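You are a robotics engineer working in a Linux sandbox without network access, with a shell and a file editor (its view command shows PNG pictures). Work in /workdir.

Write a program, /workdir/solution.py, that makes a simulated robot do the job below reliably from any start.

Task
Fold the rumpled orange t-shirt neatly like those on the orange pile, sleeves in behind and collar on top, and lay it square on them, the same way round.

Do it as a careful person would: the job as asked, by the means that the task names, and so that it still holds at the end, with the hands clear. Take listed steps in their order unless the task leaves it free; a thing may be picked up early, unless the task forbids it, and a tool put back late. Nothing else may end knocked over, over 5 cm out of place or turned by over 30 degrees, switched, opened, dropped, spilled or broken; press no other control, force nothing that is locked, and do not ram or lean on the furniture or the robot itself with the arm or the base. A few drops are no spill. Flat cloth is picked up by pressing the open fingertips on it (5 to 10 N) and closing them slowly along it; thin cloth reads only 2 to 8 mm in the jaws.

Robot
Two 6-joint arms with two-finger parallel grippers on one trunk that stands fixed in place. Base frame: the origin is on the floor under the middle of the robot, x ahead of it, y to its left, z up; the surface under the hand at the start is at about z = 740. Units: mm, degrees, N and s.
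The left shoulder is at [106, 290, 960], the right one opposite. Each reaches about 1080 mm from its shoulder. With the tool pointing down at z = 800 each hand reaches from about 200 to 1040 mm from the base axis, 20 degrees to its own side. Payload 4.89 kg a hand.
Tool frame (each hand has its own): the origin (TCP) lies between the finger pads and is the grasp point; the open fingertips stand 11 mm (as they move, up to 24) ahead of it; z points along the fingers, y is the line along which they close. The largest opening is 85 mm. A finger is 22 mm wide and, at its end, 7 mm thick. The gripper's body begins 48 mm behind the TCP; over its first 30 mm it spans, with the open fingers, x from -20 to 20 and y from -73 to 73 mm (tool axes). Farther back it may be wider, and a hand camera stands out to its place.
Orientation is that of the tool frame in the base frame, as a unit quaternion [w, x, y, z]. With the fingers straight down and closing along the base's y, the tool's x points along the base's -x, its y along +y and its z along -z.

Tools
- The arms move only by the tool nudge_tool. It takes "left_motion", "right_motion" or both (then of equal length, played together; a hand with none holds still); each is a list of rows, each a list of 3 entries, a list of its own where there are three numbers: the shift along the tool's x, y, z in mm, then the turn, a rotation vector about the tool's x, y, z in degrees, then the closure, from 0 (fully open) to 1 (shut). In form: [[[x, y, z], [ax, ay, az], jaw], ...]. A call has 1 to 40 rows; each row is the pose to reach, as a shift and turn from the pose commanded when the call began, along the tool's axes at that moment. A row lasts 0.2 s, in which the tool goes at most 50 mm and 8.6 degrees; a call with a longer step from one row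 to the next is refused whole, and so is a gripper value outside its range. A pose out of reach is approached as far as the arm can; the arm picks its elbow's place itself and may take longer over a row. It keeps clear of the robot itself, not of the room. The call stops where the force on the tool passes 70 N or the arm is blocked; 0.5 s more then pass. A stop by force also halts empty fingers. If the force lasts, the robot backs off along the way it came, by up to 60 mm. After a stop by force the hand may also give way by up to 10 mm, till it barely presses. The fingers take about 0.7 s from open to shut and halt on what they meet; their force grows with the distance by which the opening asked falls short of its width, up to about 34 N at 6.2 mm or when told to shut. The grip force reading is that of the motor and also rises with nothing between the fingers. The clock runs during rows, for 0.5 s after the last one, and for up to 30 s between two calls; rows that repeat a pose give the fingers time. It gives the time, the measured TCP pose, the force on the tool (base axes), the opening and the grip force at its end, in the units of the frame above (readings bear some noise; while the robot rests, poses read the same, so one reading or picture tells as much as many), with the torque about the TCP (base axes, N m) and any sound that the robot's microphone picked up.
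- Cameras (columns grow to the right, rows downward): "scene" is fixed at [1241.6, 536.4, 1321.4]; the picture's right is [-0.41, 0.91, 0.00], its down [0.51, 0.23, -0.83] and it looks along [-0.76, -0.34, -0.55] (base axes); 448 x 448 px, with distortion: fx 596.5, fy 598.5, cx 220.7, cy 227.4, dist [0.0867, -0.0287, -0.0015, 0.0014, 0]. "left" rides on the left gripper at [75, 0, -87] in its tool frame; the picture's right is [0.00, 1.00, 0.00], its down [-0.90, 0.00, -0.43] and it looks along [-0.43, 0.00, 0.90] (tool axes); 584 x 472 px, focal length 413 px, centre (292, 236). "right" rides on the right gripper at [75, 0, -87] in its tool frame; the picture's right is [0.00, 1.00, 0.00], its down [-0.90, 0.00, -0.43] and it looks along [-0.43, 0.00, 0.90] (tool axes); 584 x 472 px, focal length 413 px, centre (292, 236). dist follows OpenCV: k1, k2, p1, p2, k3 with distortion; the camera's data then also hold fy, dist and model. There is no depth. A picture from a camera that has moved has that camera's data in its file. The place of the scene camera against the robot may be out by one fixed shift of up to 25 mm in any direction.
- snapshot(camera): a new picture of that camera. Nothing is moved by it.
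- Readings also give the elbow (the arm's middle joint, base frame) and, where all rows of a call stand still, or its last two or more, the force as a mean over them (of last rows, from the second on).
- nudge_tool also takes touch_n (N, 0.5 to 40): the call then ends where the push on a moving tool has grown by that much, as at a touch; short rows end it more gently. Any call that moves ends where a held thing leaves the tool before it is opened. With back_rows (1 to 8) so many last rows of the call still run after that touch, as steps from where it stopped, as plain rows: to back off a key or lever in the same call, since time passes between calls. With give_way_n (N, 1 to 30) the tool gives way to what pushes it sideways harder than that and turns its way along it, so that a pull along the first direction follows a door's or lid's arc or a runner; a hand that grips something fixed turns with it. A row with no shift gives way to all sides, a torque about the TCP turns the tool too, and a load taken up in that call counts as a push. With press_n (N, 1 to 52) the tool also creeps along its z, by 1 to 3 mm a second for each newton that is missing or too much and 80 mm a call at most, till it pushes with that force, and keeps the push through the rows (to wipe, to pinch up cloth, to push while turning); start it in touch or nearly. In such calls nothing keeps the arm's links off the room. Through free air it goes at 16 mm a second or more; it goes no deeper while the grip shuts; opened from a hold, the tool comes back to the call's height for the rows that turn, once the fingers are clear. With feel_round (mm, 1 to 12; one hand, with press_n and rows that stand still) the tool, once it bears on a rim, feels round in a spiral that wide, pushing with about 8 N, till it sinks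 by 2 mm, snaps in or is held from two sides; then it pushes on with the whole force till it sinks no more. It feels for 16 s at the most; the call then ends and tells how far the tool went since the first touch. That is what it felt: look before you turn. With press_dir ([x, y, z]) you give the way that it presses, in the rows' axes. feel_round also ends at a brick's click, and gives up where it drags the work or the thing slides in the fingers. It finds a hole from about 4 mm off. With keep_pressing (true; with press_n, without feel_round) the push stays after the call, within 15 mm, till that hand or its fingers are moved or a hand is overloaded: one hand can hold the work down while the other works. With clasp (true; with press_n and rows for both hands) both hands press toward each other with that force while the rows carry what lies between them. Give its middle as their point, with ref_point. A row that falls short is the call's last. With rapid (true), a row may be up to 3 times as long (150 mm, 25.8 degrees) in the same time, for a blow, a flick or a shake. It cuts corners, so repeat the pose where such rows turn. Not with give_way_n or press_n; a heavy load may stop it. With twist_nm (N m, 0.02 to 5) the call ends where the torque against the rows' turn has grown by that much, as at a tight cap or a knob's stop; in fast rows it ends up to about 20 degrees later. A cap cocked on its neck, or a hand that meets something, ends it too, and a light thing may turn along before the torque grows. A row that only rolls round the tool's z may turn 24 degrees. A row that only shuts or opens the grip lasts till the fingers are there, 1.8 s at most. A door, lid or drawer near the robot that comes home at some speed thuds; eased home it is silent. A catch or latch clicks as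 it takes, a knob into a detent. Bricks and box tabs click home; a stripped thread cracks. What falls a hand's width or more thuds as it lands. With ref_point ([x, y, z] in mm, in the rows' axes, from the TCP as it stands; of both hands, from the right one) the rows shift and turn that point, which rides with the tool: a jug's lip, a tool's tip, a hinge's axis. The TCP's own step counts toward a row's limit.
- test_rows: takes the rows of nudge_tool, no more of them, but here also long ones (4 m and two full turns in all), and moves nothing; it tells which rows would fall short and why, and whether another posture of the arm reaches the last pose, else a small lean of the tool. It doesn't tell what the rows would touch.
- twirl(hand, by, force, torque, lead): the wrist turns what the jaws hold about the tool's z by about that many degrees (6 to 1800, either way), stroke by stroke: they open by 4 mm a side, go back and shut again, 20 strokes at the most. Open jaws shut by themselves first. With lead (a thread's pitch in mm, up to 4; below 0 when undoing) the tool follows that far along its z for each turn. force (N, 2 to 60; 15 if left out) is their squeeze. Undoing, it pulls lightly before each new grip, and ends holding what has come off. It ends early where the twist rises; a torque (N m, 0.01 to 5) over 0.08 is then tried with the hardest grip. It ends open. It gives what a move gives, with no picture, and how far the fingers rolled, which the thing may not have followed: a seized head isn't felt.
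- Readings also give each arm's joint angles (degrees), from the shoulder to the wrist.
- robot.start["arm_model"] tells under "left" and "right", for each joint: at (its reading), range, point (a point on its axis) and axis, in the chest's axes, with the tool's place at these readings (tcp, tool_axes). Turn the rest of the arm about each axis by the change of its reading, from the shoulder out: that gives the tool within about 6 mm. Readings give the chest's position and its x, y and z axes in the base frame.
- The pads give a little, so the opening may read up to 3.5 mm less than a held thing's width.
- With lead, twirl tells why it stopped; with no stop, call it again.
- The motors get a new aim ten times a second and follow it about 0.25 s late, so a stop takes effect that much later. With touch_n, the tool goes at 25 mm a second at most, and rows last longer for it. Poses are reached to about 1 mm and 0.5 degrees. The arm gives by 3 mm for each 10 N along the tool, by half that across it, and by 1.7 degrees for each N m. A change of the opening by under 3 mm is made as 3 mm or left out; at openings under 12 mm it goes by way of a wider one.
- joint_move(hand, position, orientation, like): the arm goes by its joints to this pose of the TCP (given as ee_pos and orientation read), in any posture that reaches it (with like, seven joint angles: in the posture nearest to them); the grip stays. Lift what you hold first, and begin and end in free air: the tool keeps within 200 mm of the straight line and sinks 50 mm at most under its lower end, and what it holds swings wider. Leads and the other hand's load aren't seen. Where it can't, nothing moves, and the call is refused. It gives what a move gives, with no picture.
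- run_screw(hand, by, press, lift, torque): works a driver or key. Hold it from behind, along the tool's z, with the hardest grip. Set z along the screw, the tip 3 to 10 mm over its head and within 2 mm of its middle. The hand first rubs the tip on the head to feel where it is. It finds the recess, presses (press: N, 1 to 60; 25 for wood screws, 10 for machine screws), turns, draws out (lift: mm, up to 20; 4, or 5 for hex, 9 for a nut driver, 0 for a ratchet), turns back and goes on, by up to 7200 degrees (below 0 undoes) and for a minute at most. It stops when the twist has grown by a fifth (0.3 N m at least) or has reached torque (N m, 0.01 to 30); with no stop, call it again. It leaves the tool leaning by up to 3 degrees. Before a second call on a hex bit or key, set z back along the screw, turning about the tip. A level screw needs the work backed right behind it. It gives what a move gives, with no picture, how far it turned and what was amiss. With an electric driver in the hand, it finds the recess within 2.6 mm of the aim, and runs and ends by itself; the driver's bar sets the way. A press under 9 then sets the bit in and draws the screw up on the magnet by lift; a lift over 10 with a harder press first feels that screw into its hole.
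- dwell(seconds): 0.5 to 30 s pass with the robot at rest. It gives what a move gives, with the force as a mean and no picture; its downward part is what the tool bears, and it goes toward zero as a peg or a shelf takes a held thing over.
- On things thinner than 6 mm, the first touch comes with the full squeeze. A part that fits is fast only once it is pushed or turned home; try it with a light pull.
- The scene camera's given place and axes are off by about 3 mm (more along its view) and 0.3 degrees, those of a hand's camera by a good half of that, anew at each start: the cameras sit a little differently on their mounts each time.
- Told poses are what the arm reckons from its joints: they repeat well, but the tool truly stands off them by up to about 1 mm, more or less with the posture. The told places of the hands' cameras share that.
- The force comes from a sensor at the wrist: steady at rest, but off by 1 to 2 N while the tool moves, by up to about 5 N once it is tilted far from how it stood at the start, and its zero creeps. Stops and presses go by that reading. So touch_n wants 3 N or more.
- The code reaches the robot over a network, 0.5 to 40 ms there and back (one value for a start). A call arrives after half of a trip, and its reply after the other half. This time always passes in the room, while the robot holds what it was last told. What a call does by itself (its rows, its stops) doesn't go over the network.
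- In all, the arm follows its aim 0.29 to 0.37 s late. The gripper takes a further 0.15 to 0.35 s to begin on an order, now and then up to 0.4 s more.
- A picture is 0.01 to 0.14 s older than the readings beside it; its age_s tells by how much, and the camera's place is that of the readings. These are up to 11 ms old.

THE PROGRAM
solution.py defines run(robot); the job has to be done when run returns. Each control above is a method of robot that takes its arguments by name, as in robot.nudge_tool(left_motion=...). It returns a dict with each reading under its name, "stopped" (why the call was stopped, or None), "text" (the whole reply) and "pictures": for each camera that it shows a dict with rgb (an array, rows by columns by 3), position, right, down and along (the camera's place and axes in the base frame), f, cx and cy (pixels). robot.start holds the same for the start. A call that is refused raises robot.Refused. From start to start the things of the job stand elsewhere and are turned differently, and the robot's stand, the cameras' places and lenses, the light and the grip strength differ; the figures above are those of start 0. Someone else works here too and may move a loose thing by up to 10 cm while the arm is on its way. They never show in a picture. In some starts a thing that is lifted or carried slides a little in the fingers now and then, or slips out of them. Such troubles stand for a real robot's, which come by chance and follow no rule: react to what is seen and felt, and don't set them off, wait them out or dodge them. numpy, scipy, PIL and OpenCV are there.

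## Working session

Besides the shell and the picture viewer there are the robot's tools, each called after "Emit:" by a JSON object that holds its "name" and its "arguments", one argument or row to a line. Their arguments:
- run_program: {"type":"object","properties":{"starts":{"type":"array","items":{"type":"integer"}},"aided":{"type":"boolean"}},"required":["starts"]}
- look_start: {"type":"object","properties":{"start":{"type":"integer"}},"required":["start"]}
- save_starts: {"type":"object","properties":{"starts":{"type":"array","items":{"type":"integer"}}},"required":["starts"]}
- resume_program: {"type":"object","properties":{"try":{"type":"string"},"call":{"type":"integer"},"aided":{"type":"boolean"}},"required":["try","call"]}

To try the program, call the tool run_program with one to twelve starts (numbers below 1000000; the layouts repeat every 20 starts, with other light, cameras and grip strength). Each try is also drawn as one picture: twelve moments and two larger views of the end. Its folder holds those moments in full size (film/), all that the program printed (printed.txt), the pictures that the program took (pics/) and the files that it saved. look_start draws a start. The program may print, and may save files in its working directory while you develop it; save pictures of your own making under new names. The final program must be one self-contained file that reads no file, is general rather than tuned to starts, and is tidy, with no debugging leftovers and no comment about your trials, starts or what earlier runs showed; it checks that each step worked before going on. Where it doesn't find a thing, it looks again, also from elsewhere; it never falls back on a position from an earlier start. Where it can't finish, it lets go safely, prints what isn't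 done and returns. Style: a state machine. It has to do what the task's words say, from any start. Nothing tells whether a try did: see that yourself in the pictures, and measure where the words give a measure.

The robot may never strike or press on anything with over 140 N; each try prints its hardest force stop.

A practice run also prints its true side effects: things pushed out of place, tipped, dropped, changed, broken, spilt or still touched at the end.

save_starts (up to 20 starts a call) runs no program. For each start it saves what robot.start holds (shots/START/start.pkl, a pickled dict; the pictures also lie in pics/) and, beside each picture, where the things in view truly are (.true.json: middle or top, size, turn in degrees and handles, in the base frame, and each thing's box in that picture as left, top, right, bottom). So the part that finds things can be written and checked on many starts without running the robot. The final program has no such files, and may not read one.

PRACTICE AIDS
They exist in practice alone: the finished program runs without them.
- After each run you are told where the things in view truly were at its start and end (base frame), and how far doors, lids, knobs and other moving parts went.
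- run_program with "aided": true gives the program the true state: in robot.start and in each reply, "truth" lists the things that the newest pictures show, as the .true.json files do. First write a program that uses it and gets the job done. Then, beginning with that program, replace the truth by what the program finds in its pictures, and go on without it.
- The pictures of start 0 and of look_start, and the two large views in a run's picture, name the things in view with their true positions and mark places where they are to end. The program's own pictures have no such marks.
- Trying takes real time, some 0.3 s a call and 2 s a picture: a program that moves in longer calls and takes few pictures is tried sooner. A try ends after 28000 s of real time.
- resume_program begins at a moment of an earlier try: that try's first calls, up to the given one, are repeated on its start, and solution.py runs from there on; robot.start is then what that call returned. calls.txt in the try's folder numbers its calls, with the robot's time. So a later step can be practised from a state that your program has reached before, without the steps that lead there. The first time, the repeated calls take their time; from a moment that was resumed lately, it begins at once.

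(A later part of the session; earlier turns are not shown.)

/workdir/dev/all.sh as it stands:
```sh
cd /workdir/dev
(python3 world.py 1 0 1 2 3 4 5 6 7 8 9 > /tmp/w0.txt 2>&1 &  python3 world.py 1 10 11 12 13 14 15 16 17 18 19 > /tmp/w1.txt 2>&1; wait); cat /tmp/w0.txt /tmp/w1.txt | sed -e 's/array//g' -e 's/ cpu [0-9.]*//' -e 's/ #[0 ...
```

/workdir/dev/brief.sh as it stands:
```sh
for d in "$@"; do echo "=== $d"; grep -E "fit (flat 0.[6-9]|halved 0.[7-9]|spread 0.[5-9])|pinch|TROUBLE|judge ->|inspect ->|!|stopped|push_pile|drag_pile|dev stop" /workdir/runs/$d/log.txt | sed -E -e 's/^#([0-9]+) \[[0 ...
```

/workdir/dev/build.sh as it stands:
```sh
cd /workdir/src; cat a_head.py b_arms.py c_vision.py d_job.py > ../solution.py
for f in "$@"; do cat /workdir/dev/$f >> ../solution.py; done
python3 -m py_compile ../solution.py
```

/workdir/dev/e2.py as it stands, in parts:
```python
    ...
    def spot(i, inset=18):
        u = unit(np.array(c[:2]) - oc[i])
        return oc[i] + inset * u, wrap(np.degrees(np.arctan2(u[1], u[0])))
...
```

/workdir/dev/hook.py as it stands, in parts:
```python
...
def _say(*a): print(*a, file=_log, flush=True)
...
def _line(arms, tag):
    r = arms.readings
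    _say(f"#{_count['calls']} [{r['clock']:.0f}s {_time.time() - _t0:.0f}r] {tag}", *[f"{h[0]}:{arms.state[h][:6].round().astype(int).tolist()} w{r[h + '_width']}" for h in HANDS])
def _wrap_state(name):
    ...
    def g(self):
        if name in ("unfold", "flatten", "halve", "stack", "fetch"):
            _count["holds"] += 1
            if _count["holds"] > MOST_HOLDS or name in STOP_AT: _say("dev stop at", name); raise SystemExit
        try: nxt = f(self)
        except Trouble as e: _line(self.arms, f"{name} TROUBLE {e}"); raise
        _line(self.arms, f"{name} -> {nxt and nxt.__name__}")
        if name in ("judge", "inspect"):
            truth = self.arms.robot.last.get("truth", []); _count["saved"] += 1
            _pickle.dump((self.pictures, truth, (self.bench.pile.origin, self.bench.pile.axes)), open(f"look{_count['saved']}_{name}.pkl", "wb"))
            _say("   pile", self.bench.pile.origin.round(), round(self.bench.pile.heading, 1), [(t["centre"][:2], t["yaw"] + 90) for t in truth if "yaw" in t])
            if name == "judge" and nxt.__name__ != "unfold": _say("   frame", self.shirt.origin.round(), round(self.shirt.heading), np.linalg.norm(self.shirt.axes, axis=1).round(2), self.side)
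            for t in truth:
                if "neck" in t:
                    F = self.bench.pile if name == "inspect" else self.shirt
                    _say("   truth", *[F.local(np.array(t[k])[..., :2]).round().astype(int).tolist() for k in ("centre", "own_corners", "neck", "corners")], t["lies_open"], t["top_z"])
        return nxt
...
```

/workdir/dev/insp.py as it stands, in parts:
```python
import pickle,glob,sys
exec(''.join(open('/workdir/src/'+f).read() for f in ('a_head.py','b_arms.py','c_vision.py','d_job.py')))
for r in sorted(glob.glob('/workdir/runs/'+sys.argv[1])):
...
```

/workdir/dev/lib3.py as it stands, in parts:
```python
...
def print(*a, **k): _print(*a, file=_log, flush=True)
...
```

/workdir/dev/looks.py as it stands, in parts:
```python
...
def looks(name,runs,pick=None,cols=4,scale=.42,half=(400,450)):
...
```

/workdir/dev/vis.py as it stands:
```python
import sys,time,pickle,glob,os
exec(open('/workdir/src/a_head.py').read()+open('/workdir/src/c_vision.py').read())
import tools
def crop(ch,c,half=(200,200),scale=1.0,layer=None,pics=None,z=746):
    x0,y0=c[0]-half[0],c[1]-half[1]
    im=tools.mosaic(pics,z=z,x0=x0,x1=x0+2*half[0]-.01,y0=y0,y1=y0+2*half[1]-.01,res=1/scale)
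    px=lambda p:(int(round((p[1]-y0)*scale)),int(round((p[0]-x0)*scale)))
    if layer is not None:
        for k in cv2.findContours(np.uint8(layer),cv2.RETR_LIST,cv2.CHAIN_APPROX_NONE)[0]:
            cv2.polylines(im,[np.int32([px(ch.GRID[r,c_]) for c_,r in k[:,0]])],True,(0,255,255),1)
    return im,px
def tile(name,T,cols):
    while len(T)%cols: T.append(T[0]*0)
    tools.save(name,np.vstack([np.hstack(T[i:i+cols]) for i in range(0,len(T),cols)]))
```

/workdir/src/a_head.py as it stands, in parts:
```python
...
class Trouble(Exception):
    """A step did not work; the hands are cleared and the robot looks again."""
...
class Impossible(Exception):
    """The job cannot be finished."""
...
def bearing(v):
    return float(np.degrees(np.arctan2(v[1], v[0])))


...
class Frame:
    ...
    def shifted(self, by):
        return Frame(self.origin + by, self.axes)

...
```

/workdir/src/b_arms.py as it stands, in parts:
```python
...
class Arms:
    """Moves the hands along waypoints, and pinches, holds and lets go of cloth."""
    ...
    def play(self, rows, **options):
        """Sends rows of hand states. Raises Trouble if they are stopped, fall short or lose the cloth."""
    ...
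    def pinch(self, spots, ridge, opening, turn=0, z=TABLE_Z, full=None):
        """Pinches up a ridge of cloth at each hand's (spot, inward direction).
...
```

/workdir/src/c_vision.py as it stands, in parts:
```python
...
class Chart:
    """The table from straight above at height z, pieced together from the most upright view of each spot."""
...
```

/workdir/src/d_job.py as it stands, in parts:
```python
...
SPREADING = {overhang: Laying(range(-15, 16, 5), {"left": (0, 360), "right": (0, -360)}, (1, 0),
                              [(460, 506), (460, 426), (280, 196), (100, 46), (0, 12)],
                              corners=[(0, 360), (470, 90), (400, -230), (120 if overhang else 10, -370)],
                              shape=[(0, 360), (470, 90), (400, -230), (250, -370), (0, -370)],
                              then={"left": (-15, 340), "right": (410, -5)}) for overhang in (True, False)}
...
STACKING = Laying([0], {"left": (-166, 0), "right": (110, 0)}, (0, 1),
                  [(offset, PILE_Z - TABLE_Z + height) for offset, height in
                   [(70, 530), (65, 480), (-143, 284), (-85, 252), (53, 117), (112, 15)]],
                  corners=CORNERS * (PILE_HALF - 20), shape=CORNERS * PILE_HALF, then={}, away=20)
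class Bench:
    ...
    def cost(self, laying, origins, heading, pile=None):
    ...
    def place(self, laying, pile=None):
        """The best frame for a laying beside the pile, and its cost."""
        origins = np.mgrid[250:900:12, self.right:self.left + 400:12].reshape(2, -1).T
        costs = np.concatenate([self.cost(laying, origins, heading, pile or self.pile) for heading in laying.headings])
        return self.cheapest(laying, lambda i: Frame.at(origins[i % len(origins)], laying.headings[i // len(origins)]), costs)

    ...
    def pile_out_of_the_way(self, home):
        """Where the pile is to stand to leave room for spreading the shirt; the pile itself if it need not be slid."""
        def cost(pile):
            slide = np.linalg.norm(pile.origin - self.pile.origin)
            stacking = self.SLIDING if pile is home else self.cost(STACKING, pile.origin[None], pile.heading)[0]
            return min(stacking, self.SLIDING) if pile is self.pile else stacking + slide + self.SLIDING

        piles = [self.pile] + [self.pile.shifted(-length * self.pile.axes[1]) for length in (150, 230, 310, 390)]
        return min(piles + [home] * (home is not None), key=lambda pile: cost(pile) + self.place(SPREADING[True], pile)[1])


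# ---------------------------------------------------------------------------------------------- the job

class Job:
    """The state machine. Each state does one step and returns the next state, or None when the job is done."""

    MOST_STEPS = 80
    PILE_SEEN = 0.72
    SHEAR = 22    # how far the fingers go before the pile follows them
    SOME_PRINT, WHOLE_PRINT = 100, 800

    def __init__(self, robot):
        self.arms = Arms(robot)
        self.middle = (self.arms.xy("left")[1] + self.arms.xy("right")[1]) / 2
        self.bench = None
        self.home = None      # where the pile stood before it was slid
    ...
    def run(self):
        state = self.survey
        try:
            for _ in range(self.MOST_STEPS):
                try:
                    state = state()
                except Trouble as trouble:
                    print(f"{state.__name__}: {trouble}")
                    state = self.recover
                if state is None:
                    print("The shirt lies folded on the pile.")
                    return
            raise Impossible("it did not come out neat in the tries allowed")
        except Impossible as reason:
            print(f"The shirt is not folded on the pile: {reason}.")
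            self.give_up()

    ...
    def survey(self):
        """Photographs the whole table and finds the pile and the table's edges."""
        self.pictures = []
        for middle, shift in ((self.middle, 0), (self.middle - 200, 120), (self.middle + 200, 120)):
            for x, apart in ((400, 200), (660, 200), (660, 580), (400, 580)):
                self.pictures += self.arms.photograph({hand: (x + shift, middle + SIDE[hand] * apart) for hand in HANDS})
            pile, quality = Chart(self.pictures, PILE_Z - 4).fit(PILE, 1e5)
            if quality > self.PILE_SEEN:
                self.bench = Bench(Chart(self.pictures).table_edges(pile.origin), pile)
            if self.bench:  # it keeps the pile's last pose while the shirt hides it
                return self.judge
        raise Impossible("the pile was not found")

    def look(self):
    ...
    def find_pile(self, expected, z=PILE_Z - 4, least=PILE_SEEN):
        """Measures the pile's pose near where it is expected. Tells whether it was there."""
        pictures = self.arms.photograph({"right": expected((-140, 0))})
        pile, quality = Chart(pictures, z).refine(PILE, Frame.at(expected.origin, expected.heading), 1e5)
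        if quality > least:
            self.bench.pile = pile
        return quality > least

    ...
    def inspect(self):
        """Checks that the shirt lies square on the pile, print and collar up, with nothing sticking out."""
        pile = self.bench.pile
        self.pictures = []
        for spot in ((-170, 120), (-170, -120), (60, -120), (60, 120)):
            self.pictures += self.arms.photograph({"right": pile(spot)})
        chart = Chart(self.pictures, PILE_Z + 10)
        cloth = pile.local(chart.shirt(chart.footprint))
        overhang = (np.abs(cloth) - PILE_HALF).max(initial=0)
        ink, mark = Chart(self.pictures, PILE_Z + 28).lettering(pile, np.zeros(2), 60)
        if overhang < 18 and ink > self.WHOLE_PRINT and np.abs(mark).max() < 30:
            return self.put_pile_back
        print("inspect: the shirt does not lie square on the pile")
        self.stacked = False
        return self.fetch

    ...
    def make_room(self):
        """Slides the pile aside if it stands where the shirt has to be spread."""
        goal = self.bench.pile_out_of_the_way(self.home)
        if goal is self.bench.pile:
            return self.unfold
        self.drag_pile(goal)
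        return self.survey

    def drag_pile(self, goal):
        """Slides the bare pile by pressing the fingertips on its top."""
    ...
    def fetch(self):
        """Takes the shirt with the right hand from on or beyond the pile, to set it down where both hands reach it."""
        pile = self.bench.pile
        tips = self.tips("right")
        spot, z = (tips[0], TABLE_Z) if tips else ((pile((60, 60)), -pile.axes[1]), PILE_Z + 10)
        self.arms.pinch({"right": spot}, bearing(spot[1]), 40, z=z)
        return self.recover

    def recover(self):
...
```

```bash
cd /workdir/src; python3 - <<'E'
def sub(f,a,b):
    s=open(f).read(); assert s.count(a)==1,(f,a,s.count(a)); open(f,'w').write(s.replace(a,b))
d='d_job.py'
s=open(d).read()
a=s.index('        def cost(pile):\n            slide'); b=s.index('# ---------------------------------------------------------------------------------------------- the job')
s=s[:a]+'''        def cost(pile):
            slide = np.linalg.norm(pile.origin - self.pile.origin)
            stacking = self.cost(STACKING, pile.origin[None], pile.heading)[0]
            if pile in (self.pile, home):  # from there it can be slid into reach later
                stacking = min(stacking, self.SLIDING)
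            return self.place(SPREADING[True], pile)[1] + stacking + slide + self.SLIDING * (slide > 0)

        aside = [self.pile.shifted(-length * self.pile.axes[1]) for length in (150, 230, 310, 390)]
        return min([self.pile, home or self.pile, *aside], key=cost)


'''+s[b:]
open(d,'w').write(s)
sub(d,'''        state = self.survey
        try:
            for _ in range(self.MOST_STEPS):
                try:
                    state = state()
                except Trouble as trouble:
                    print(f"{state.__name__}: {trouble}")
                    state = self.recover
''','''        state, setbacks = self.survey, 0
        try:
            for _ in range(self.MOST_STEPS):
                try:
                    state = state()
                except Trouble as trouble:
                    print(f"{state.__name__}: {trouble}")
                    state, setbacks = self.recover, setbacks + 1
                    if setbacks > self.MOST_SETBACKS:
                        raise Impossible(trouble)
''')
sub(d,'    MOST_STEPS = 80\n','    MOST_STEPS, MOST_SETBACKS = 90, 8\n')
sub(d,'''            if self.bench:  # it keeps the pile's last pose while the shirt hides it
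                return self.judge
        raise Impossible("the pile was not found")
''','''            if self.bench and Chart(self.pictures, pile=self.bench.pile).cloth.any():
                return self.judge
        if self.bench is None or self.focus is None:
            raise Impossible(f"the {'shirt' if self.bench else 'pile'} was not found")
        return self.fetch
''')
sub(d,'''        """Photographs the whole table and finds the pile and the table's edges."""''',
'''        """Photographs the whole table, and finds its edges, the shirt, and the pile unless the shirt has come to hide it."""''')
sub(d,'''        print("inspect: the shirt does not lie square on the pile")
        self.stacked = False
''','''        print("inspect: the shirt does not lie square on the pile")
''')
sub(d,'''        self.arms.pinch({"right": spot}, bearing(spot[1]), 40, z=z)
''','''        self.arms.pinch({"right": spot}, bearing(spot[1]), 40, z=z)
        self.stacked = False
''')
sub(d,'''            return self.unfold
        self.drag_pile(goal)
''','''            return self.unfold
        if not self.find_pile(self.bench.pile):  # the shirt lies on it
            return self.fetch
        self.drag_pile(goal)
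''')
E
cd ../dev; sed -i 's/("unfold", "flatten", "halve", "stack", "fetch"):/("unfold", "flatten", "halve", "stack", "fetch"):/; s/nxt.__name__ != "unfold"/nxt.__name__ != "make_room"/' hook.py; bash all.sh | cut -c1-200 | grep -v "^ *\(unfold\|flatten\|halve\|stack\)" | tr '\n' ' '
```

```text
layout 0  drag [ -45. -307.] start 0 call 89 LOW left [695. 311. 762.] start 0 call 89 LOW right [810. 66. 762.]  push 1 310 layout 1 start 1 call 72 LOW left [685. 357. 762.] start 1 call 72 LOW right [755. 96. 762.] layout 2  drag [ 18. 360.] start 2 call 83 LOW left [697. 241. 762.] start 2 call 83 LOW right [767. -20. 762.]  push 1 -355  push 0 62 layout 3  drag [-19. 98.] start 3 call 83 LOW left [683. 329. 762.] start 3 call 83 LOW right [798. 84. 762.]  push 1 -100 layout 4 start 4 call 72 LOW left [660. 319. 762.] start 4 call 72 LOW right [774. 74. 762.] layout 5 start 5 call 72 LOW left [684. 327. 762.] start 5 call 72 LOW right [798. 82. 762.] layout 6 start 6 call 72 LOW left [684. 323. 762.] start 6 call 72 LOW right [798. 78. 762.] layout 7 start 7 call 72 LOW left [684. 325. 762.] start 7 call 72 LOW right [798. 80. 762.] layout 8  drag [-38. 93.] start 8 call 83 LOW left [660. 325. 762.] start 8 call 83 LOW right [774. 80. 762.]  push 1 -100 layout 9 start 9 call 61 CLOSE 7 [767. 404. 848.] [352. 253. 848.]  drag [-34. 94.] start 9 call 83 LOW left [698. 349. 762.] start 9 call 83 LOW right [790. 95. 762.]  push 1 -100 layout 10 start 10 call 72 LOW left [672. 323. 762.] start 10 call 72 LOW right [786. 78. 762.] layout 11 start 11 call 72 LOW left [672. 325. 762.] start 11 call 72 LOW right [786. 80. 762.] layout 12 start 12 call 72 LOW left [660. 315. 762.] start 12 call 72 LOW right [774. 70. 762.] layout 13 start 13 call 72 LOW left [673. 289. 762.] start 13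 call 72 LOW right [765. 35. 762.] layout 14 start 14 call 61 CLOSE 8 [773. 291. 848.] [338. 214. 848.]  drag [ 17. 480.] start 14 call 83 LOW left [694. 248. 762.] start 14 call 83 LOW right [742. -18. 762.]  push 1 -451  push 0 -165 layout 15  drag [-46. 215.] start 15 call 83 LOW left [696. 305. 762.] start 15 call 83 LOW right [810. 60. 762.]  push 1 -207  push 0 76 layout 16  drag [-46. 132.] start 16 call 83 LOW left [709. 307. 762.] start 16 call 83 LOW right [801. 53. 762.]  push 1 -132  push 0 49 layout 17 start 17 call 72 LOW left [673. 267. 762.] start 17 call 72 LOW right [765. 13. 762.] layout 18 start 18 call 72 LOW left [673. 263. 762.] start 18 call 72 LOW right [765. 9. 762.] layout 19 start 19 call 72 LOW left [684. 325. 762.] start 19 call 72 LOW right [798. 80. 762.] 
```

```bash
cd /workdir/dev; cat > r5.py <<'E'

# forced events by layout, to exercise the recovery
_LAY = {0:(722,-2,-8),1:(827,-229,-3),2:(732,-767,-13),3:(567,-387,11),4:(824,-276,7),5:(763,-268,9),6:(755,-335,-13),7:(700,-374,-16),8:(640,-387,22),9:(730,-335,20),10:(701,-354,-17),11:(842,-295,-13),12:(667,-287,19),13:(592,-372,-5),14:(660,-797,18),15:(934,-502,-8),16:(794,-483,-1),17:(545,-388,-3),18:(642,-439,-15),19:(711,-283,18)}
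_P = {}
_room0 = Job.make_room
def make_room(self):
    if "k" not in _P:
        p = self.bench.pile; k = min(_LAY, key=lambda k: np.linalg.norm((np.array(_LAY[k]) - [*p.origin, p.heading]) * [1, 1, 5]))
        _P.update(EVENTS.get(k, {}), k=k); _say("layout", _P)
    return _room0(self)
Job.make_room = make_room
def _drop(arms, hands):
    held = set(arms.holding); arms.holding = set()
    for gaps in ([30] * 8, [0] * 6):
        rows = {h: np.tile(arms.state[h], (len(gaps), 1)) for h in hands}
        for s in rows.values(): s[:, 6] = gaps
        try: arms.play(rows)
        except Trouble: pass
    arms.holding = held; _line(arms, f"FORCED DROP {hands}")
    raise Trouble("the shirt slipped from a hand")
_go0 = Arms.go
def _go(self, ways, *a, **k):
    _go0(self, ways, *a, **k)
    if self.holding and "drop" in _P:
        state, nth, hands = _P["drop"]
        if _P.get("now") == state:
            _P["n"] = _P.get("n", 0) + 1
            if _P["n"] == nth: del _P["drop"]; _drop(self, hands)
Arms.go = _go
def _mark(name):
    f = getattr(Job, name)
    def g(self):
        _P["now"] = name; nxt = f(self)
        if name == "inspect" and _P.pop("reject", 0): _say("FORCED REJECT"); return self.fetch
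        return nxt
    g.__name__ = name; setattr(Job, name, g)
for _n in ("unfold", "flatten", "halve", "stack", "inspect", "recover"): _mark(_n)
_tips0 = Job.tips
def _tips(self, hand):
    t = _tips0(self, hand); _say("     tips", hand, [s.round().astype(int).tolist() for s, _ in t], self.corner)
    return t[_P.pop("skip", 0):]
Job.tips = _tips
MOST_HOLDS, STOP_AT = 14, ()
E
cat > ev.py <<'E'
EVENTS = {2: dict(drop=("stack", 1, ["left"])), 6: dict(drop=("unfold", 1, ["left"])), 8: dict(drop=("halve", 1, ["right"])),
          11: dict(drop=("flatten", 1, ["left"])), 12: dict(reject=1), 16: dict(drop=("stack", 2, ["left", "right"]))}
E
bash build.sh hook.py r5.py ev.py
```

```text
(no output)
```

Emit:
{"name": "run_program", "arguments": {
  "starts": [202,206,208,211,212,216],
  "aided": true
}}

```text
start 202: the program ran to its end; ended at 542 s after 297 calls; force stops 0; side effects: none; picture: runs/033_start202/film.png
truly, at the start (base frame, mm): orange t-shirt middle [692.0, -400.0, 781.0], its own corners (two of the hem, then the upper outer ends) [[550.0, -415.0, 742.0], [685.0, -383.0, 741.0], [645.0, -505.0, 743.0], [597.0, -355.0, 741.0]], the middle of its top edge [824.0, -351.0, 749.0], 13% lying open
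truly, at the end (base frame, mm): orange t-shirt middle [712.0, -774.0, 792.0], its own corners (two of the hem, then the upper outer ends) [[857.0, -739.0, 781.0], [833.0, -809.0, 781.0], [775.0, -751.0, 780.0], [760.0, -806.0, 796.0]], the middle of its top edge [892.0, -826.0, 781.0], 30% lying open
stack: the shirt slipped from a hand
The shirt lies folded on the pile.
sim 541.8 real 4663

start 206: the program ran to its end; ended at 220 s after 129 calls; force stops 0; side effects: none; picture: runs/033_start206/film.png
truly, at the start (base frame, mm): orange t-shirt middle [548.0, 1.0, 781.0], its own corners (two of the hem, then the upper outer ends) [[429.0, 81.0, 742.0], [553.0, 19.0, 741.0], [443.0, -49.0, 743.0], [503.0, 97.0, 741.0]], the middle of its top edge [680.0, -46.0, 749.0], 13% lying open; folded orange t-shirt middle [755.0, -335.0, 769.0], turned -103.0 degrees
truly, at the end (base frame, mm): orange t-shirt middle [725.0, -333.0, 791.0], its own corners (two of the hem, then the upper outer ends) [[854.0, -305.0, 786.0], [840.0, -417.0, 790.0], [754.0, -312.0, 780.0], [782.0, -381.0, 793.0]], the middle of its top edge [909.0, -384.0, 781.0], 30% lying open; folded orange t-shirt middle [755.0, -335.0, 769.0], turned -103.0 degrees
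unfold: the shirt slipped from a hand
The shirt lies folded on the pile.
sim 220.5 real 2098

start 208: the program ran to its end; ended at 372 s after 212 calls; force stops 0; side effects: none; picture: runs/033_start208/film.png
truly, at the start (base frame, mm): orange t-shirt middle [683.0, -11.0, 781.0], its own corners (two of the hem, then the upper outer ends) [[545.0, 26.0, 742.0], [682.0, 8.0, 741.0], [600.0, -92.0, 743.0], [610.0, 65.0, 741.0]], the middle of its top edge [823.0, -13.0, 749.0], 13% lying open; folded orange t-shirt middle [640.0, -387.0, 769.0], turned -68.0 degrees; folded orange t-shirt middle [655.0, -394.0, 749.0], turned -71.0 degrees
truly, at the end (base frame, mm): orange t-shirt middle [635.0, -407.0, 790.0], its own corners (two of the hem, then the upper outer ends) [[753.0, -294.0, 781.0], [772.0, -378.0, 781.0], [658.0, -355.0, 780.0], [682.0, -415.0, 789.0]], the middle of its top edge [801.0, -338.0, 781.0], 30% lying open
halve: the shirt slipped from a hand
unfold: the shirt slipped from a hand
The shirt lies folded on the pile.
sim 371.9 real 3435

start 211: the program ran to its end; ended at 495 s after 272 calls; force stops 0; side effects: none; picture: runs/033_start211/film.png
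truly, at the start (base frame, mm): orange t-shirt middle [736.0, 112.0, 781.0], its own corners (two of the hem, then the upper outer ends) [[593.0, 108.0, 742.0], [730.0, 130.0, 741.0], [681.0, 11.0, 743.0], [644.0, 163.0, 741.0]], the middle of its top edge [871.0, 151.0, 749.0], 13% lying open; folded orange t-shirt middle [842.0, -295.0, 769.0], turned -103.0 degrees; folded orange t-shirt middle [855.0, -302.0, 749.0], turned -106.0 degrees
truly, at the end (base frame, mm): orange t-shirt middle [831.0, -295.0, 792.0], its own corners (two of the hem, then the upper outer ends) [[982.0, -266.0, 781.0], [954.0, -344.0, 789.0], [923.0, -282.0, 783.0], [857.0, -322.0, 797.0]], the middle of its top edge [1010.0, -340.0, 781.0], 30% lying open; folded orange t-shirt middle [842.0, -295.0, 769.0], turned -103.0 degrees; folded orange t-shirt middle [855.0, -302.0, 749.0], turned -106.0 degrees
flatten: the shirt slipped from a hand
The shirt lies folded on the pile.
sim 494.8 real 4714

start 212: the program ran to its end; ended at 631 s after 337 calls; force stops 0; side effects: none; picture: runs/033_start212/film.png
truly, at the start (base frame, mm): orange t-shirt middle [715.0, 129.0, 781.0], its own corners (two of the hem, then the upper outer ends) [[581.0, 177.0, 742.0], [716.0, 148.0, 741.0], [627.0, 55.0, 743.0], [649.0, 210.0, 741.0]], the middle of its top edge [855.0, 116.0, 749.0], 13% lying open; folded orange t-shirt middle [667.0, -287.0, 769.0], turned -71.0 degrees; folded orange t-shirt middle [682.0, -292.0, 749.0], turned -74.0 degrees
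truly, at the end (base frame, mm): orange t-shirt middle [461.0, 270.0, 752.0], its own corners (two of the hem, then the upper outer ends) [[399.0, -79.0, 752.0], [641.0, 90.0, 744.0], [536.0, 580.0, 751.0], [425.0, 81.0, 741.0]], the middle of its top edge [452.0, 426.0, 762.0], 44% lying open
sim 630.6 real 5229

start 216: the program ran to its end; ended at 386 s after 219 calls; force stops 0; side effects: none; picture: runs/033_start216/film.png
truly, at the start (base frame, mm): orange t-shirt middle [751.0, 0.0, 781.0], its own corners (two of the hem, then the upper outer ends) [[610.0, 17.0, 742.0], [748.0, 18.0, 741.0], [682.0, -92.0, 743.0], [668.0, 64.0, 741.0]], the middle of its top edge [891.0, 18.0, 749.0], 13% lying open; folded orange t-shirt middle [794.0, -483.0, 769.0], turned -91.0 degrees; folded orange t-shirt middle [812.0, -492.0, 749.0], turned -93.0 degrees
truly, at the end (base frame, mm): orange t-shirt middle [777.0, -487.0, 793.0], its own corners (two of the hem, then the upper outer ends) [[910.0, -454.0, 784.0], [886.0, -519.0, 785.0], [812.0, -464.0, 780.0], [820.0, -470.0, 794.0]], the middle of its top edge [957.0, -506.0, 781.0], 29% lying open
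stack: the shirt slipped from a hand
The shirt lies folded on the pile.
sim 386.1 real 3579
```

```bash
cd /workdir/dev; bash brief.sh 033_start202 033_start206 033_start208 033_start211 033_start212 033_start216; python3 fin.py f 033_start202 033_start206 033_start208 033_start211 033_start216; cat looks.py
```

```text
=== 033_start202
#12 >make_room #15 Lw4.0  #22 Lw2.0 R(580,-262,y0)w2.8  spread 0.93 #35 >flatten #38 Lw3.2 R(795,-31,y-35)w2.4  flat 0.98 #49 >halve #52 Lw4.4 R(385,-59,y-3)w4.8  halved 0.89 #63 >stack #66 drag  halved 0.89 #74 >stack #78 Lw6.4 R(801,-16,y-75)w7.2 #81 stack TROUBLE the shirt slipped from a hand l:[548, -330, 1309, -12, 0, -10] w0.0 r:[811, -388, 1309, -12, 0, 0] w7.2 #96 >make_room #101 drag #113 >make_room #119 Lw4.8  #126 Lw4.0 R(491,115,y0)w4.0 #139 >make_room #142 Lw4.8  #149 Lw2.4 R(424,-203,y0)w2.8  spread 0.57 #161 >make_room #164 Lw3.2  #171 Lw2.8 R(404,-186,y0)w4.4  spread 0.63 #184 >make_room #187 Lw2.8  #194 Lw1.6 R(481,-274,y0)w3.2  spread 0.93 #207 >flatten #210 Lw3.6 R(764,-109,y-44)w2.0  flat 0.85 #221 >flatten #224 Lw3.6 R(830,-264,y-85)w2.8  flat 0.96 #235 >halve #238 Lw3.6 R(409,-76,y0)w4.0 #249 >stack #252 drag #260 >stack #264 Lw6.0 R(777,-28,y-76)w6.8 #287 >put_pile_back #291 push #295 push 
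   truth [-23, -1] [[112, 62], [102, -11], [34, 34], [29, -22]] [161, -17] [[-183, 124], [-180, -135], [153, -133], [145, 126]] 0.29 821.0
     print 2328.0 [  4. -10.]      find_pile True [ 733. -775.] -11.4

=== 033_start206
#12 >make_room #15 Lw3.3  #18 unfold TROUBLE the shirt slipped from a hand l:[502, 38, 1530, -29, 0, 0] w0.0 r:[420, -450, 1100, 0, 0, 0] w85.2 #30 >make_room #34 Lw5.1  #41 Lw4.8 R(516,219,y0)w4.5  spread 0.84 #55 >flatten #59 Lw2.7 R(799,315,y31)w2.4  flat 0.78 #70 >flatten #73 Lw2.7 R(341,109,y84)w4.5  flat 0.88 #84 >halve #91 Lw4.5 R(367,324,y1)w3.6  halved 0.92 #102 >stack #106 Lw6.3 R(793,85,y-64)w6.0 #129 >put_pile_back 
   truth [-28, 0] [[92, 57], [103, -56], [-4, 27], [39, -34]] [163, -8] [[-192, 126], [-173, -125], [141, -139], [148, 127]] 0.3 824.0
     print 2304.0 [-5.  9.] 
=== 033_start208
#12 >make_room #15 Lw4.4  #23 Lw3.7 R(643,54,y0)w3.2  spread 0.91 #37 >flatten #40 Lw3.9 R(760,139,y130)w3.2  flat 0.94 #51 >halve #55 Lw5.3 R(385,262,y-1)w2.8 #58 halve TROUBLE the shirt slipped from a hand l:[913, -34, 1170, 24, 0, 0] w3.7 r:[525, -215, 1170, 24, 0, 10] w0.0 #73 >make_room #77 Lw4.8     stopped stopped in row 12 (left hand): the held thing left the tool; the commanded pose is now the measured one #78 unfold TROUBLE the shirt slipped from a hand l:[506, 21, 1509, -73, 0, 0] w0.0 r:[420, -450, 1100, 0, 0, 0] w85.1 #90 >make_room #93 Lw4.8  #101 Lw2.8 R(602,88,y0)w3.2  spread 0.57 #115 >make_room #118 Lw3.2  #126 Lw2.8 R(413,61,y0)w6.0  spread 0.96 #139 >flatten #142 Lw3.2 R(772,173,y139)w2.3  flat 0.98 #153 >halve #157 Lw3.7 R(394,282,y-2)w3.9  halved 0.96 #168 >stack #171 drag  halved 0.96 #179 >stack #183 Lw4.8 R(776,90,y-64)w6.4 #206 >put_pile_back #210 push 
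   truth [-13, -6] [[140, 54], [126, -31], [29, 34], [29, -32]] [168, -5] [[147, 139], [-173, 116], [-167, -135], [162, -137]] 0.3 814.0
     print 2440.0 [ 3. -7.]      find_pile True [ 646. -397.] 21.8

=== 033_start211
#12 >make_room #15 Lw3.1  #23 Lw3.1 R(611,115,y0)w4.3  spread 0.93 #36 >flatten #39 Lw4.1 R(792,248,y23)w2.9 #42 flatten TROUBLE the shirt slipped from a hand l:[369, 622, 1380, 88, 0, 0] w0.0 r:[369, 63, 1380, -21, 0, 0] w2.4 #57 >make_room #60 Lw2.9  #68 Lw2.4 R(634,98,y0)w4.1  halved 0.7  spread 0.57 #81 >make_room #84 Lw2.9  #91 Lw2.9 R(586,145,y0)w4.1  flat 0.68  spread 0.55 #104 >make_room #111 Lw4.3  #118 Lw4.3 R(498,275,y0)w3.1  spread 0.57 #131 >make_room #137 Lw4.3  #144 Lw4.3 R(524,174,y0)w4.3  halved 0.72  spread 0.51 #156 >make_room #159 Lw3.1  #166 Lw3.1 R(526,102,y0)w4.1  spread 0.92 #179 >make_room #182 Lw3.1  #189 Lw2.9 R(549,179,y0)w4.1  spread 0.67 #203 >flatten #206 Lw4.1 R(687,176,y126)w3.1  flat 0.82 #217 >flatten #220 Lw2.9 R(395,108,y86)w3.1  flat 0.93 #231 >halve #234 Lw3.1 R(393,342,y-1)w3.6  halved 0.96 #245 >stack #249 Lw4.3 R(806,82,y-63)w6.0 #272 >put_pile_back 
   truth [-11, 0] [[129, 63], [120, -19], [75, 34], [20, -20]] [173, -2] [[-168, 137], [-187, -103], [165, -140], [144, 123]] 0.3 818.0
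     print 2424.0 [  1. -21.] 
=== 033_start212
#12 >make_room #15 Lw4.1  #22 Lw4.1 R(571,74,y0)w4.3  spread 0.97 #35 >flatten #39 Lw5.9 R(776,214,y12)w1.9  flat 0.88 #50 >halve #53 Lw4.1 R(397,313,y-5)w3.5  halved 0.87 #64 >stack #68 Lw5.7 R(759,78,y-65)w6.8 #91 >put_pile_back #94 Lw82.9 R(704,-212,y-71)w3.2 #109 >make_room #112 Lw3.5  #120 Lw2.7 R(464,83,y0)w3.5  spread 0.51 #134 >make_room #140 Lw4.3  #147 Lw4.3 R(417,211,y0)w4.9  spread 0.54 #161 >make_room #164 Lw3.2  #171 Lw3.2 R(433,133,y0)w4.1  spread 0.57 #185 >make_room #191 Lw4.1  #198 Lw4.1 R(485,128,y0)w3.2  halved 0.73  spread 0.51 #213 >make_room #216 Lw3.2  #223 Lw3.2 R(548,55,y0)w4.1  spread 0.77 #237 >make_room #243 Lw4.1  #250 Lw3.5 R(414,129,y0)w3.5  halved 0.75  spread 0.55 #263 >make_room #266 Lw3.2  #273 Lw2.7 R(527,104,y0)w3.5  flat 0.65  spread 0.59 #285 >make_room #292 Lw4.9  #299 Lw4.9 R(450,273,y0)w3.5  spread 0.54 #312 >make_room #315 Lw3.5  #322 Lw3.5 R(509,167,y0)w4.9  spread 0.6 #337 >make_room dev stop at unfold 
   truth [-13, 0] [[137, 33], [138, -68], [27, 50], [28, 7]] [159, -1] [[140, 138], [-169, 125], [-168, -140], [159, -134]] 0.28 817.0
     print 2012.0 [-6. -6.] 
=== 033_start216
#12 >make_room #15 Lw4.8  #22 Lw4.5 R(682,45,y0)w4.8  spread 0.98 #35 >flatten #38 Lw3.9 R(783,77,y122)w2.0  flat 0.93 #49 >halve #52 Lw3.6 R(467,161,y-5)w3.6  halved 0.9 #63 >stack #66 drag  halved 0.9 #74 >stack #78 Lw5.3 R(805,67,y-69)w6.7 #82 stack TROUBLE the shirt slipped from a hand l:[577, -483, 1063, -1, 0, -20] w0.0 r:[851, -488, 1063, -1, 0, 20] w0.0 #94 >make_room #98 Lw85.1 R(576,-610,y14)w6.7 #113 >make_room #119 Lw3.9  #126 Lw3.9 R(713,57,y0)w3.9  spread 0.88 #140 >flatten #143 Lw2.8 R(766,216,y8)w2.0  flat 0.77 #154 >flatten #157 Lw2.8 R(833,66,y90)w2.5  flat 0.92 #168 >halve #171 Lw3.9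 R(412,281,y-2)w4.5  halved 0.94 #182 >stack #186 Lw6.7 R(788,76,y-66)w6.4 #209 >put_pile_back #213 push #217 push 
   truth [-16, 3] [[116, 37], [93, -28], [18, 27], [27, 20]] [163, -15] [[147, 140], [-171, 128], [-156, -132], [152, -133]] 0.29 823.0
     print 2200.0 [ 1. -7.]      find_pile True [ 792. -485.] -2.0

exec(open('/workdir/dev/vis.py').read())
def looks(name,runs,pick=None,cols=4,scale=.42,half=(400,450)):
    T=[]
    for r in runs:
        fs=sorted(glob.glob(f'/workdir/runs/{r}/look*_*.pkl'),key=lambda f:int(f.split('look')[-1].split('_')[0]))
        for f in (pick(fs) if pick else fs):
            pics,tr,pile=pickle.load(open(f,'rb')); sh=[t for t in tr if 'neck' in t]
            c=np.array(sh[0]['centre'][:2]) if sh else pile[0]
            ins='inspect' in f
            im,px=crop(None,pile[0] if ins else c,(half[0]*.7,half[1]*.7) if ins else half,scale/.7 if ins else scale,None,pics,z=795 if ins else 746)
            if ins: cv2.polylines(im,[np.int32([px(p) for p in Frame(*pile)(CORNERS*PILE_HALF)])],True,(255,255,255),1)
            for t in sh:
                for i,q in enumerate(t['own_corners']+[t['neck']]): cv2.putText(im,str(i),tuple(np.add(px(q),(-4,4)).tolist()),0,.45,(0,255,255),1)
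            cv2.putText(im,r[4:]+' '+os.path.basename(f)[:-4],(3,14),0,.45,(255,255,0)); T.append(cv2.resize(im,(int(2*half[1]*scale),int(2*half[0]*scale))))
    tile(name,T,cols)
if __name__=='__main__': looks(sys.argv[1],sys.argv[2:],lambda fs:fs[1:])
```

View /workdir/pics/f.png

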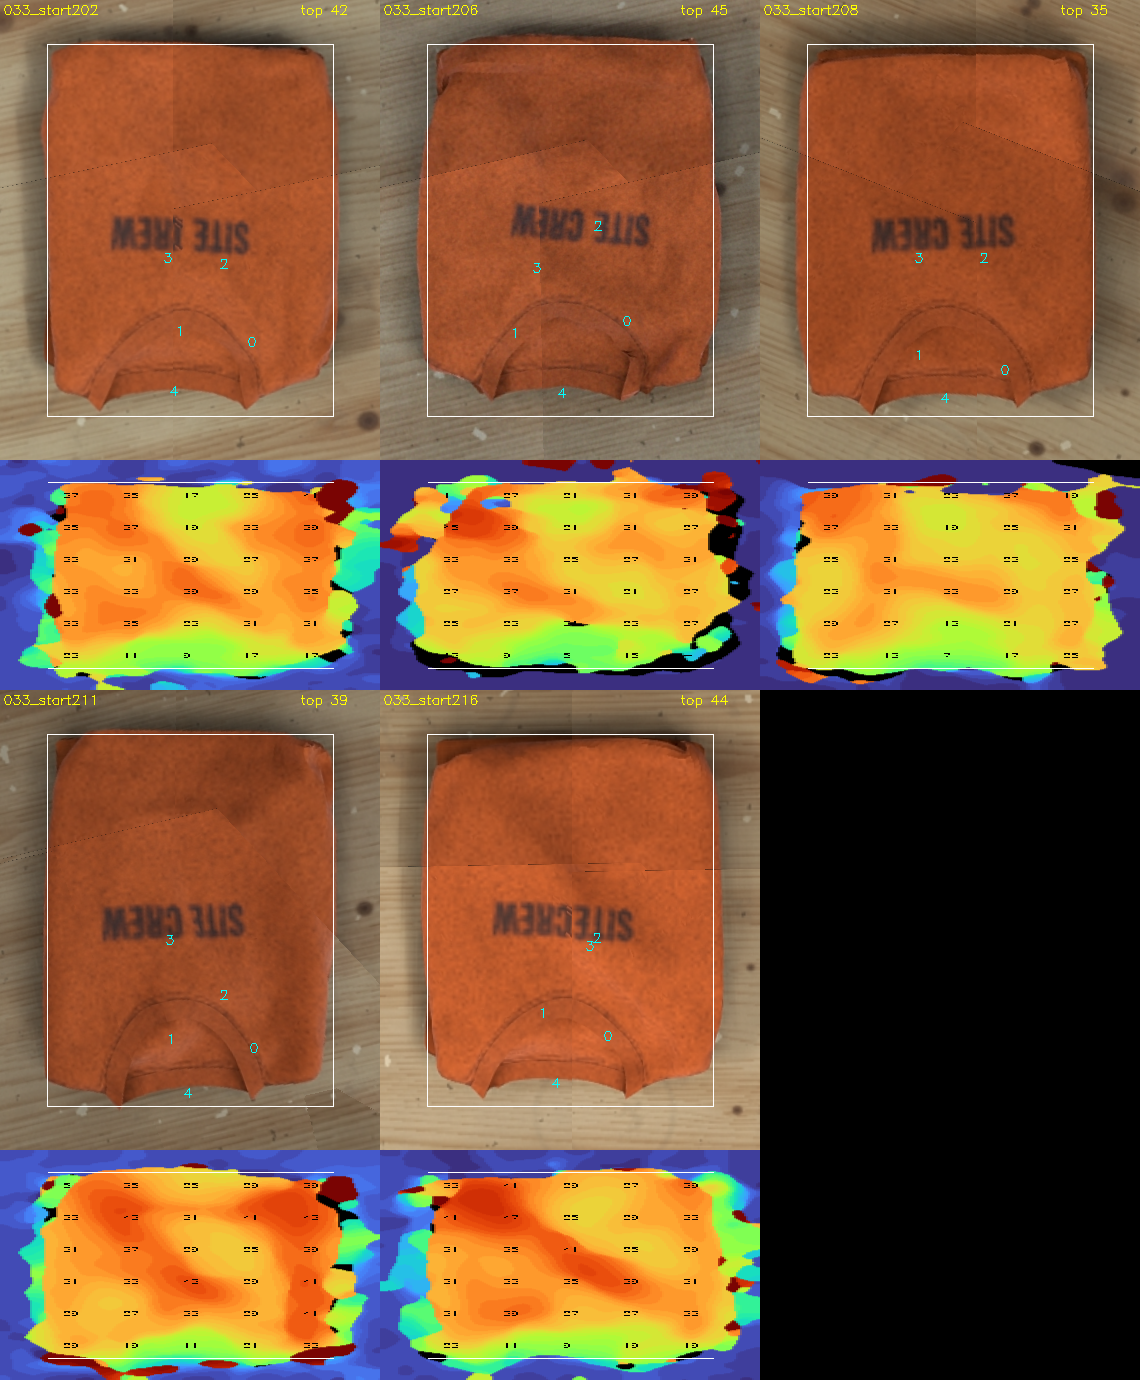

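```bash
cd /workdir/dev; python3 - <<'E'
exec(open('looks.py').read().split("if __name__")[0])
looks('l',['033_start212'],lambda fs:fs[5:],cols=4)
E
grep -E "tips|pinch|pull_taut" ../runs/033_start212/log.txt | tail -36 | cut -c1-220
```

```text
     tips left [[498, 298], [377, 215], [459, 2], [381, 93], [408, 36], [562, 54], [562, 257], [570, 150]] [478. 468.]
#112 [200s 1945r]   pinch  l:[498, 299, 743, 86, 0, 0] w3.5 r:[420, -450, 1100, 0, 0, 0] w85.3
#120 [219s 2237r]   pinch  l:[538, 782, 860, 86, 0, 0] w2.7 r:[464, 83, 760, 0, 0, 0] w3.5
#124 [226s 2322r]   pull_taut 764 l:[862, 610, 1246, 87, 0, 0] w2.7 r:[795, -162, 1246, 1, 0, 0] w3.5
     tips left [[390, 598], [333, -112], [583, -27], [629, 298], [495, -77], [438, 562], [486, 513], [536, 455], [576, 405]] [967.71681886 211.70655435]
#140 [255s 2506r]   pinch  l:[621, 295, 742, 26, 0, 0] w4.3 r:[420, -450, 1100, 0, 0, 0] w85.3
#147 [272s 2675r]   pinch  l:[538, 782, 860, 26, 0, 0] w4.3 r:[417, 211, 748, 0, 0, 0] w4.9
#151 [278s 2731r]   pull_taut 646 l:[857, 551, 1246, 33, 0, 0] w4.3 r:[800, -103, 1246, 7, 0, 0] w2.4
     tips left [[353, -52], [737, 493], [410, 605], [734, 137], [491, -34], [348, 380], [342, 115], [361, 521], [341, 14], [602, 19], [516, 583], [609, 549], [667, 73]] [967.71681886 211.70655435]
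#164 [302s 2837r]   pinch  l:[735, 137, 742, -30, 0, 0] w3.2 r:[420, -450, 1100, 0, 0, 0] w85.3
#171 [319s 3018r]   pinch  l:[538, 782, 860, -30, 0, 0] w3.2 r:[433, 133, 745, 0, 0, 0] w4.1
#175 [326s 3142r]   pull_taut 719 l:[860, 587, 1246, -26, 0, 0] w3.2 r:[796, -139, 1246, 4, 0, 0] w4.1
     tips left [[392, 606], [334, -93], [395, -115], [743, 30], [709, 349], [626, 471], [740, 177]] [967.71681886 211.70655435]
#191 [355s 3490r]   pinch  l:[732, 179, 742, -12, 0, 0] w4.1 r:[420, -450, 1100, 0, 0, 0] w85.3
#198 [372s 3779r]   pinch  l:[538, 782, 860, -12, 0, 0] w4.1 r:[485, 128, 742, 0, 0, 0] w3.2
#203 [379s 3827r]   pull_taut 742 l:[861, 599, 1246, -12, 0, 0] w4.1 r:[795, -151, 1246, 0, 0, 0] w3.2
     tips left [[350, -100], [521, 628], [404, 645], [631, 514], [700, 158], [728, 212], [698, 373], [716, 314]] [967.71681886 211.70655435]
#216 [402s 3912r]   pinch  l:[728, 212, 742, -23, 0, 0] w3.2 r:[420, -450, 1100, 0, 0, 0] w85.3
#223 [419s 4052r]   pinch  l:[538, 782, 860, -23, 0, 0] w3.2 r:[548, 55, 743, 0, 0, 0] w4.1
#227 [425s 4095r]   pull_taut 789 l:[863, 622, 1246, -29, 0, 0] w3.2 r:[793, -174, 1246, -6, 0, 0] w2.4
     tips left [[328, -125], [396, 642], [755, 56], [646, 492], [725, 372], [488, 596], [541, 565], [753, 242], [761, 133]] [ 273.15659554 -148.91284265]
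#243 [453s 4226r]   pinch  l:[332, -118, 742, -117, 0, 0] w4.1 r:[420, -575, 1100, 0, 0, 0] w85.3
#250 [470s 4368r]   pinch  l:[538, 782, 860, -110, 0, 0] w3.5 r:[414, 129, 745, 0, 0, 0] w3.5
#253 [475s 4411r]   pull_taut 703 l:[859, 579, 1246, -104, 0, 0] w3.5 r:[797, -131, 1246, 5, 0, 0] w3.5
     tips left [[402, 618], [331, -85], [451, -111], [579, -11], [745, 263], [684, 353], [673, 111], [595, 445]] [967.71681886 211.70655435]
#266 [499s 4527r]   pinch  l:[746, 264, 742, 10, 0, 0] w3.2 r:[420, -450, 1100, 0, 0, 0] w83.2
#273 [516s 4683r]   pinch  l:[538, 782, 860, 10, 0, 0] w2.7 r:[527, 104, 743, 0, 0, 0] w3.5
#275 [520s 4714r]   pull_taut 692 l:[859, 574, 1246, 6, 0, 0] w2.7 r:[798, -126, 1246, -4, 0, 0] w3.5
     tips left [[399, 608], [340, -78], [762, -8], [798, 443], [787, 105], [799, 202]] [967.71681886 211.70655435]
#292 [551s 4846r]   pinch  l:[790, 203, 760, -11, 0, 0] w4.9 r:[420, -450, 1100, 0, 0, 0] w85.3
#299 [567s 4952r]   pinch  l:[538, 782, 860, -11, 0, 0] w4.9 r:[450, 273, 742, 0, 0, 0] w3.5
#302 [572s 4984r]   pull_taut 554 l:[853, 505, 1246, -6, 0, 0] w4.9 r:[804, -57, 1246, 5, 0, 0] w3.5
     tips left [[344, -6], [547, 612], [365, 525], [454, 616], [706, 76], [786, 387], [407, 577], [600, 28], [540, 10], [793, 205], [790, 324]] [967.71681886 211.70655435]
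#315 [595s 5061r]   pinch  l:[793, 206, 742, -16, 0, 0] w3.5 r:[420, -450, 1100, 0, 0, 0] w84.8
#322 [612s 5171r]   pinch  l:[538, 782, 860, -16, 0, 0] w3.5 r:[509, 167, 745, 0, 0, 0] w4.9
#327 [619s 5199r]   pull_taut 702 l:[859, 579, 1246, -19, 0, 0] w3.5 r:[797, -131, 1246, -2, 0, 0] w2.7
```

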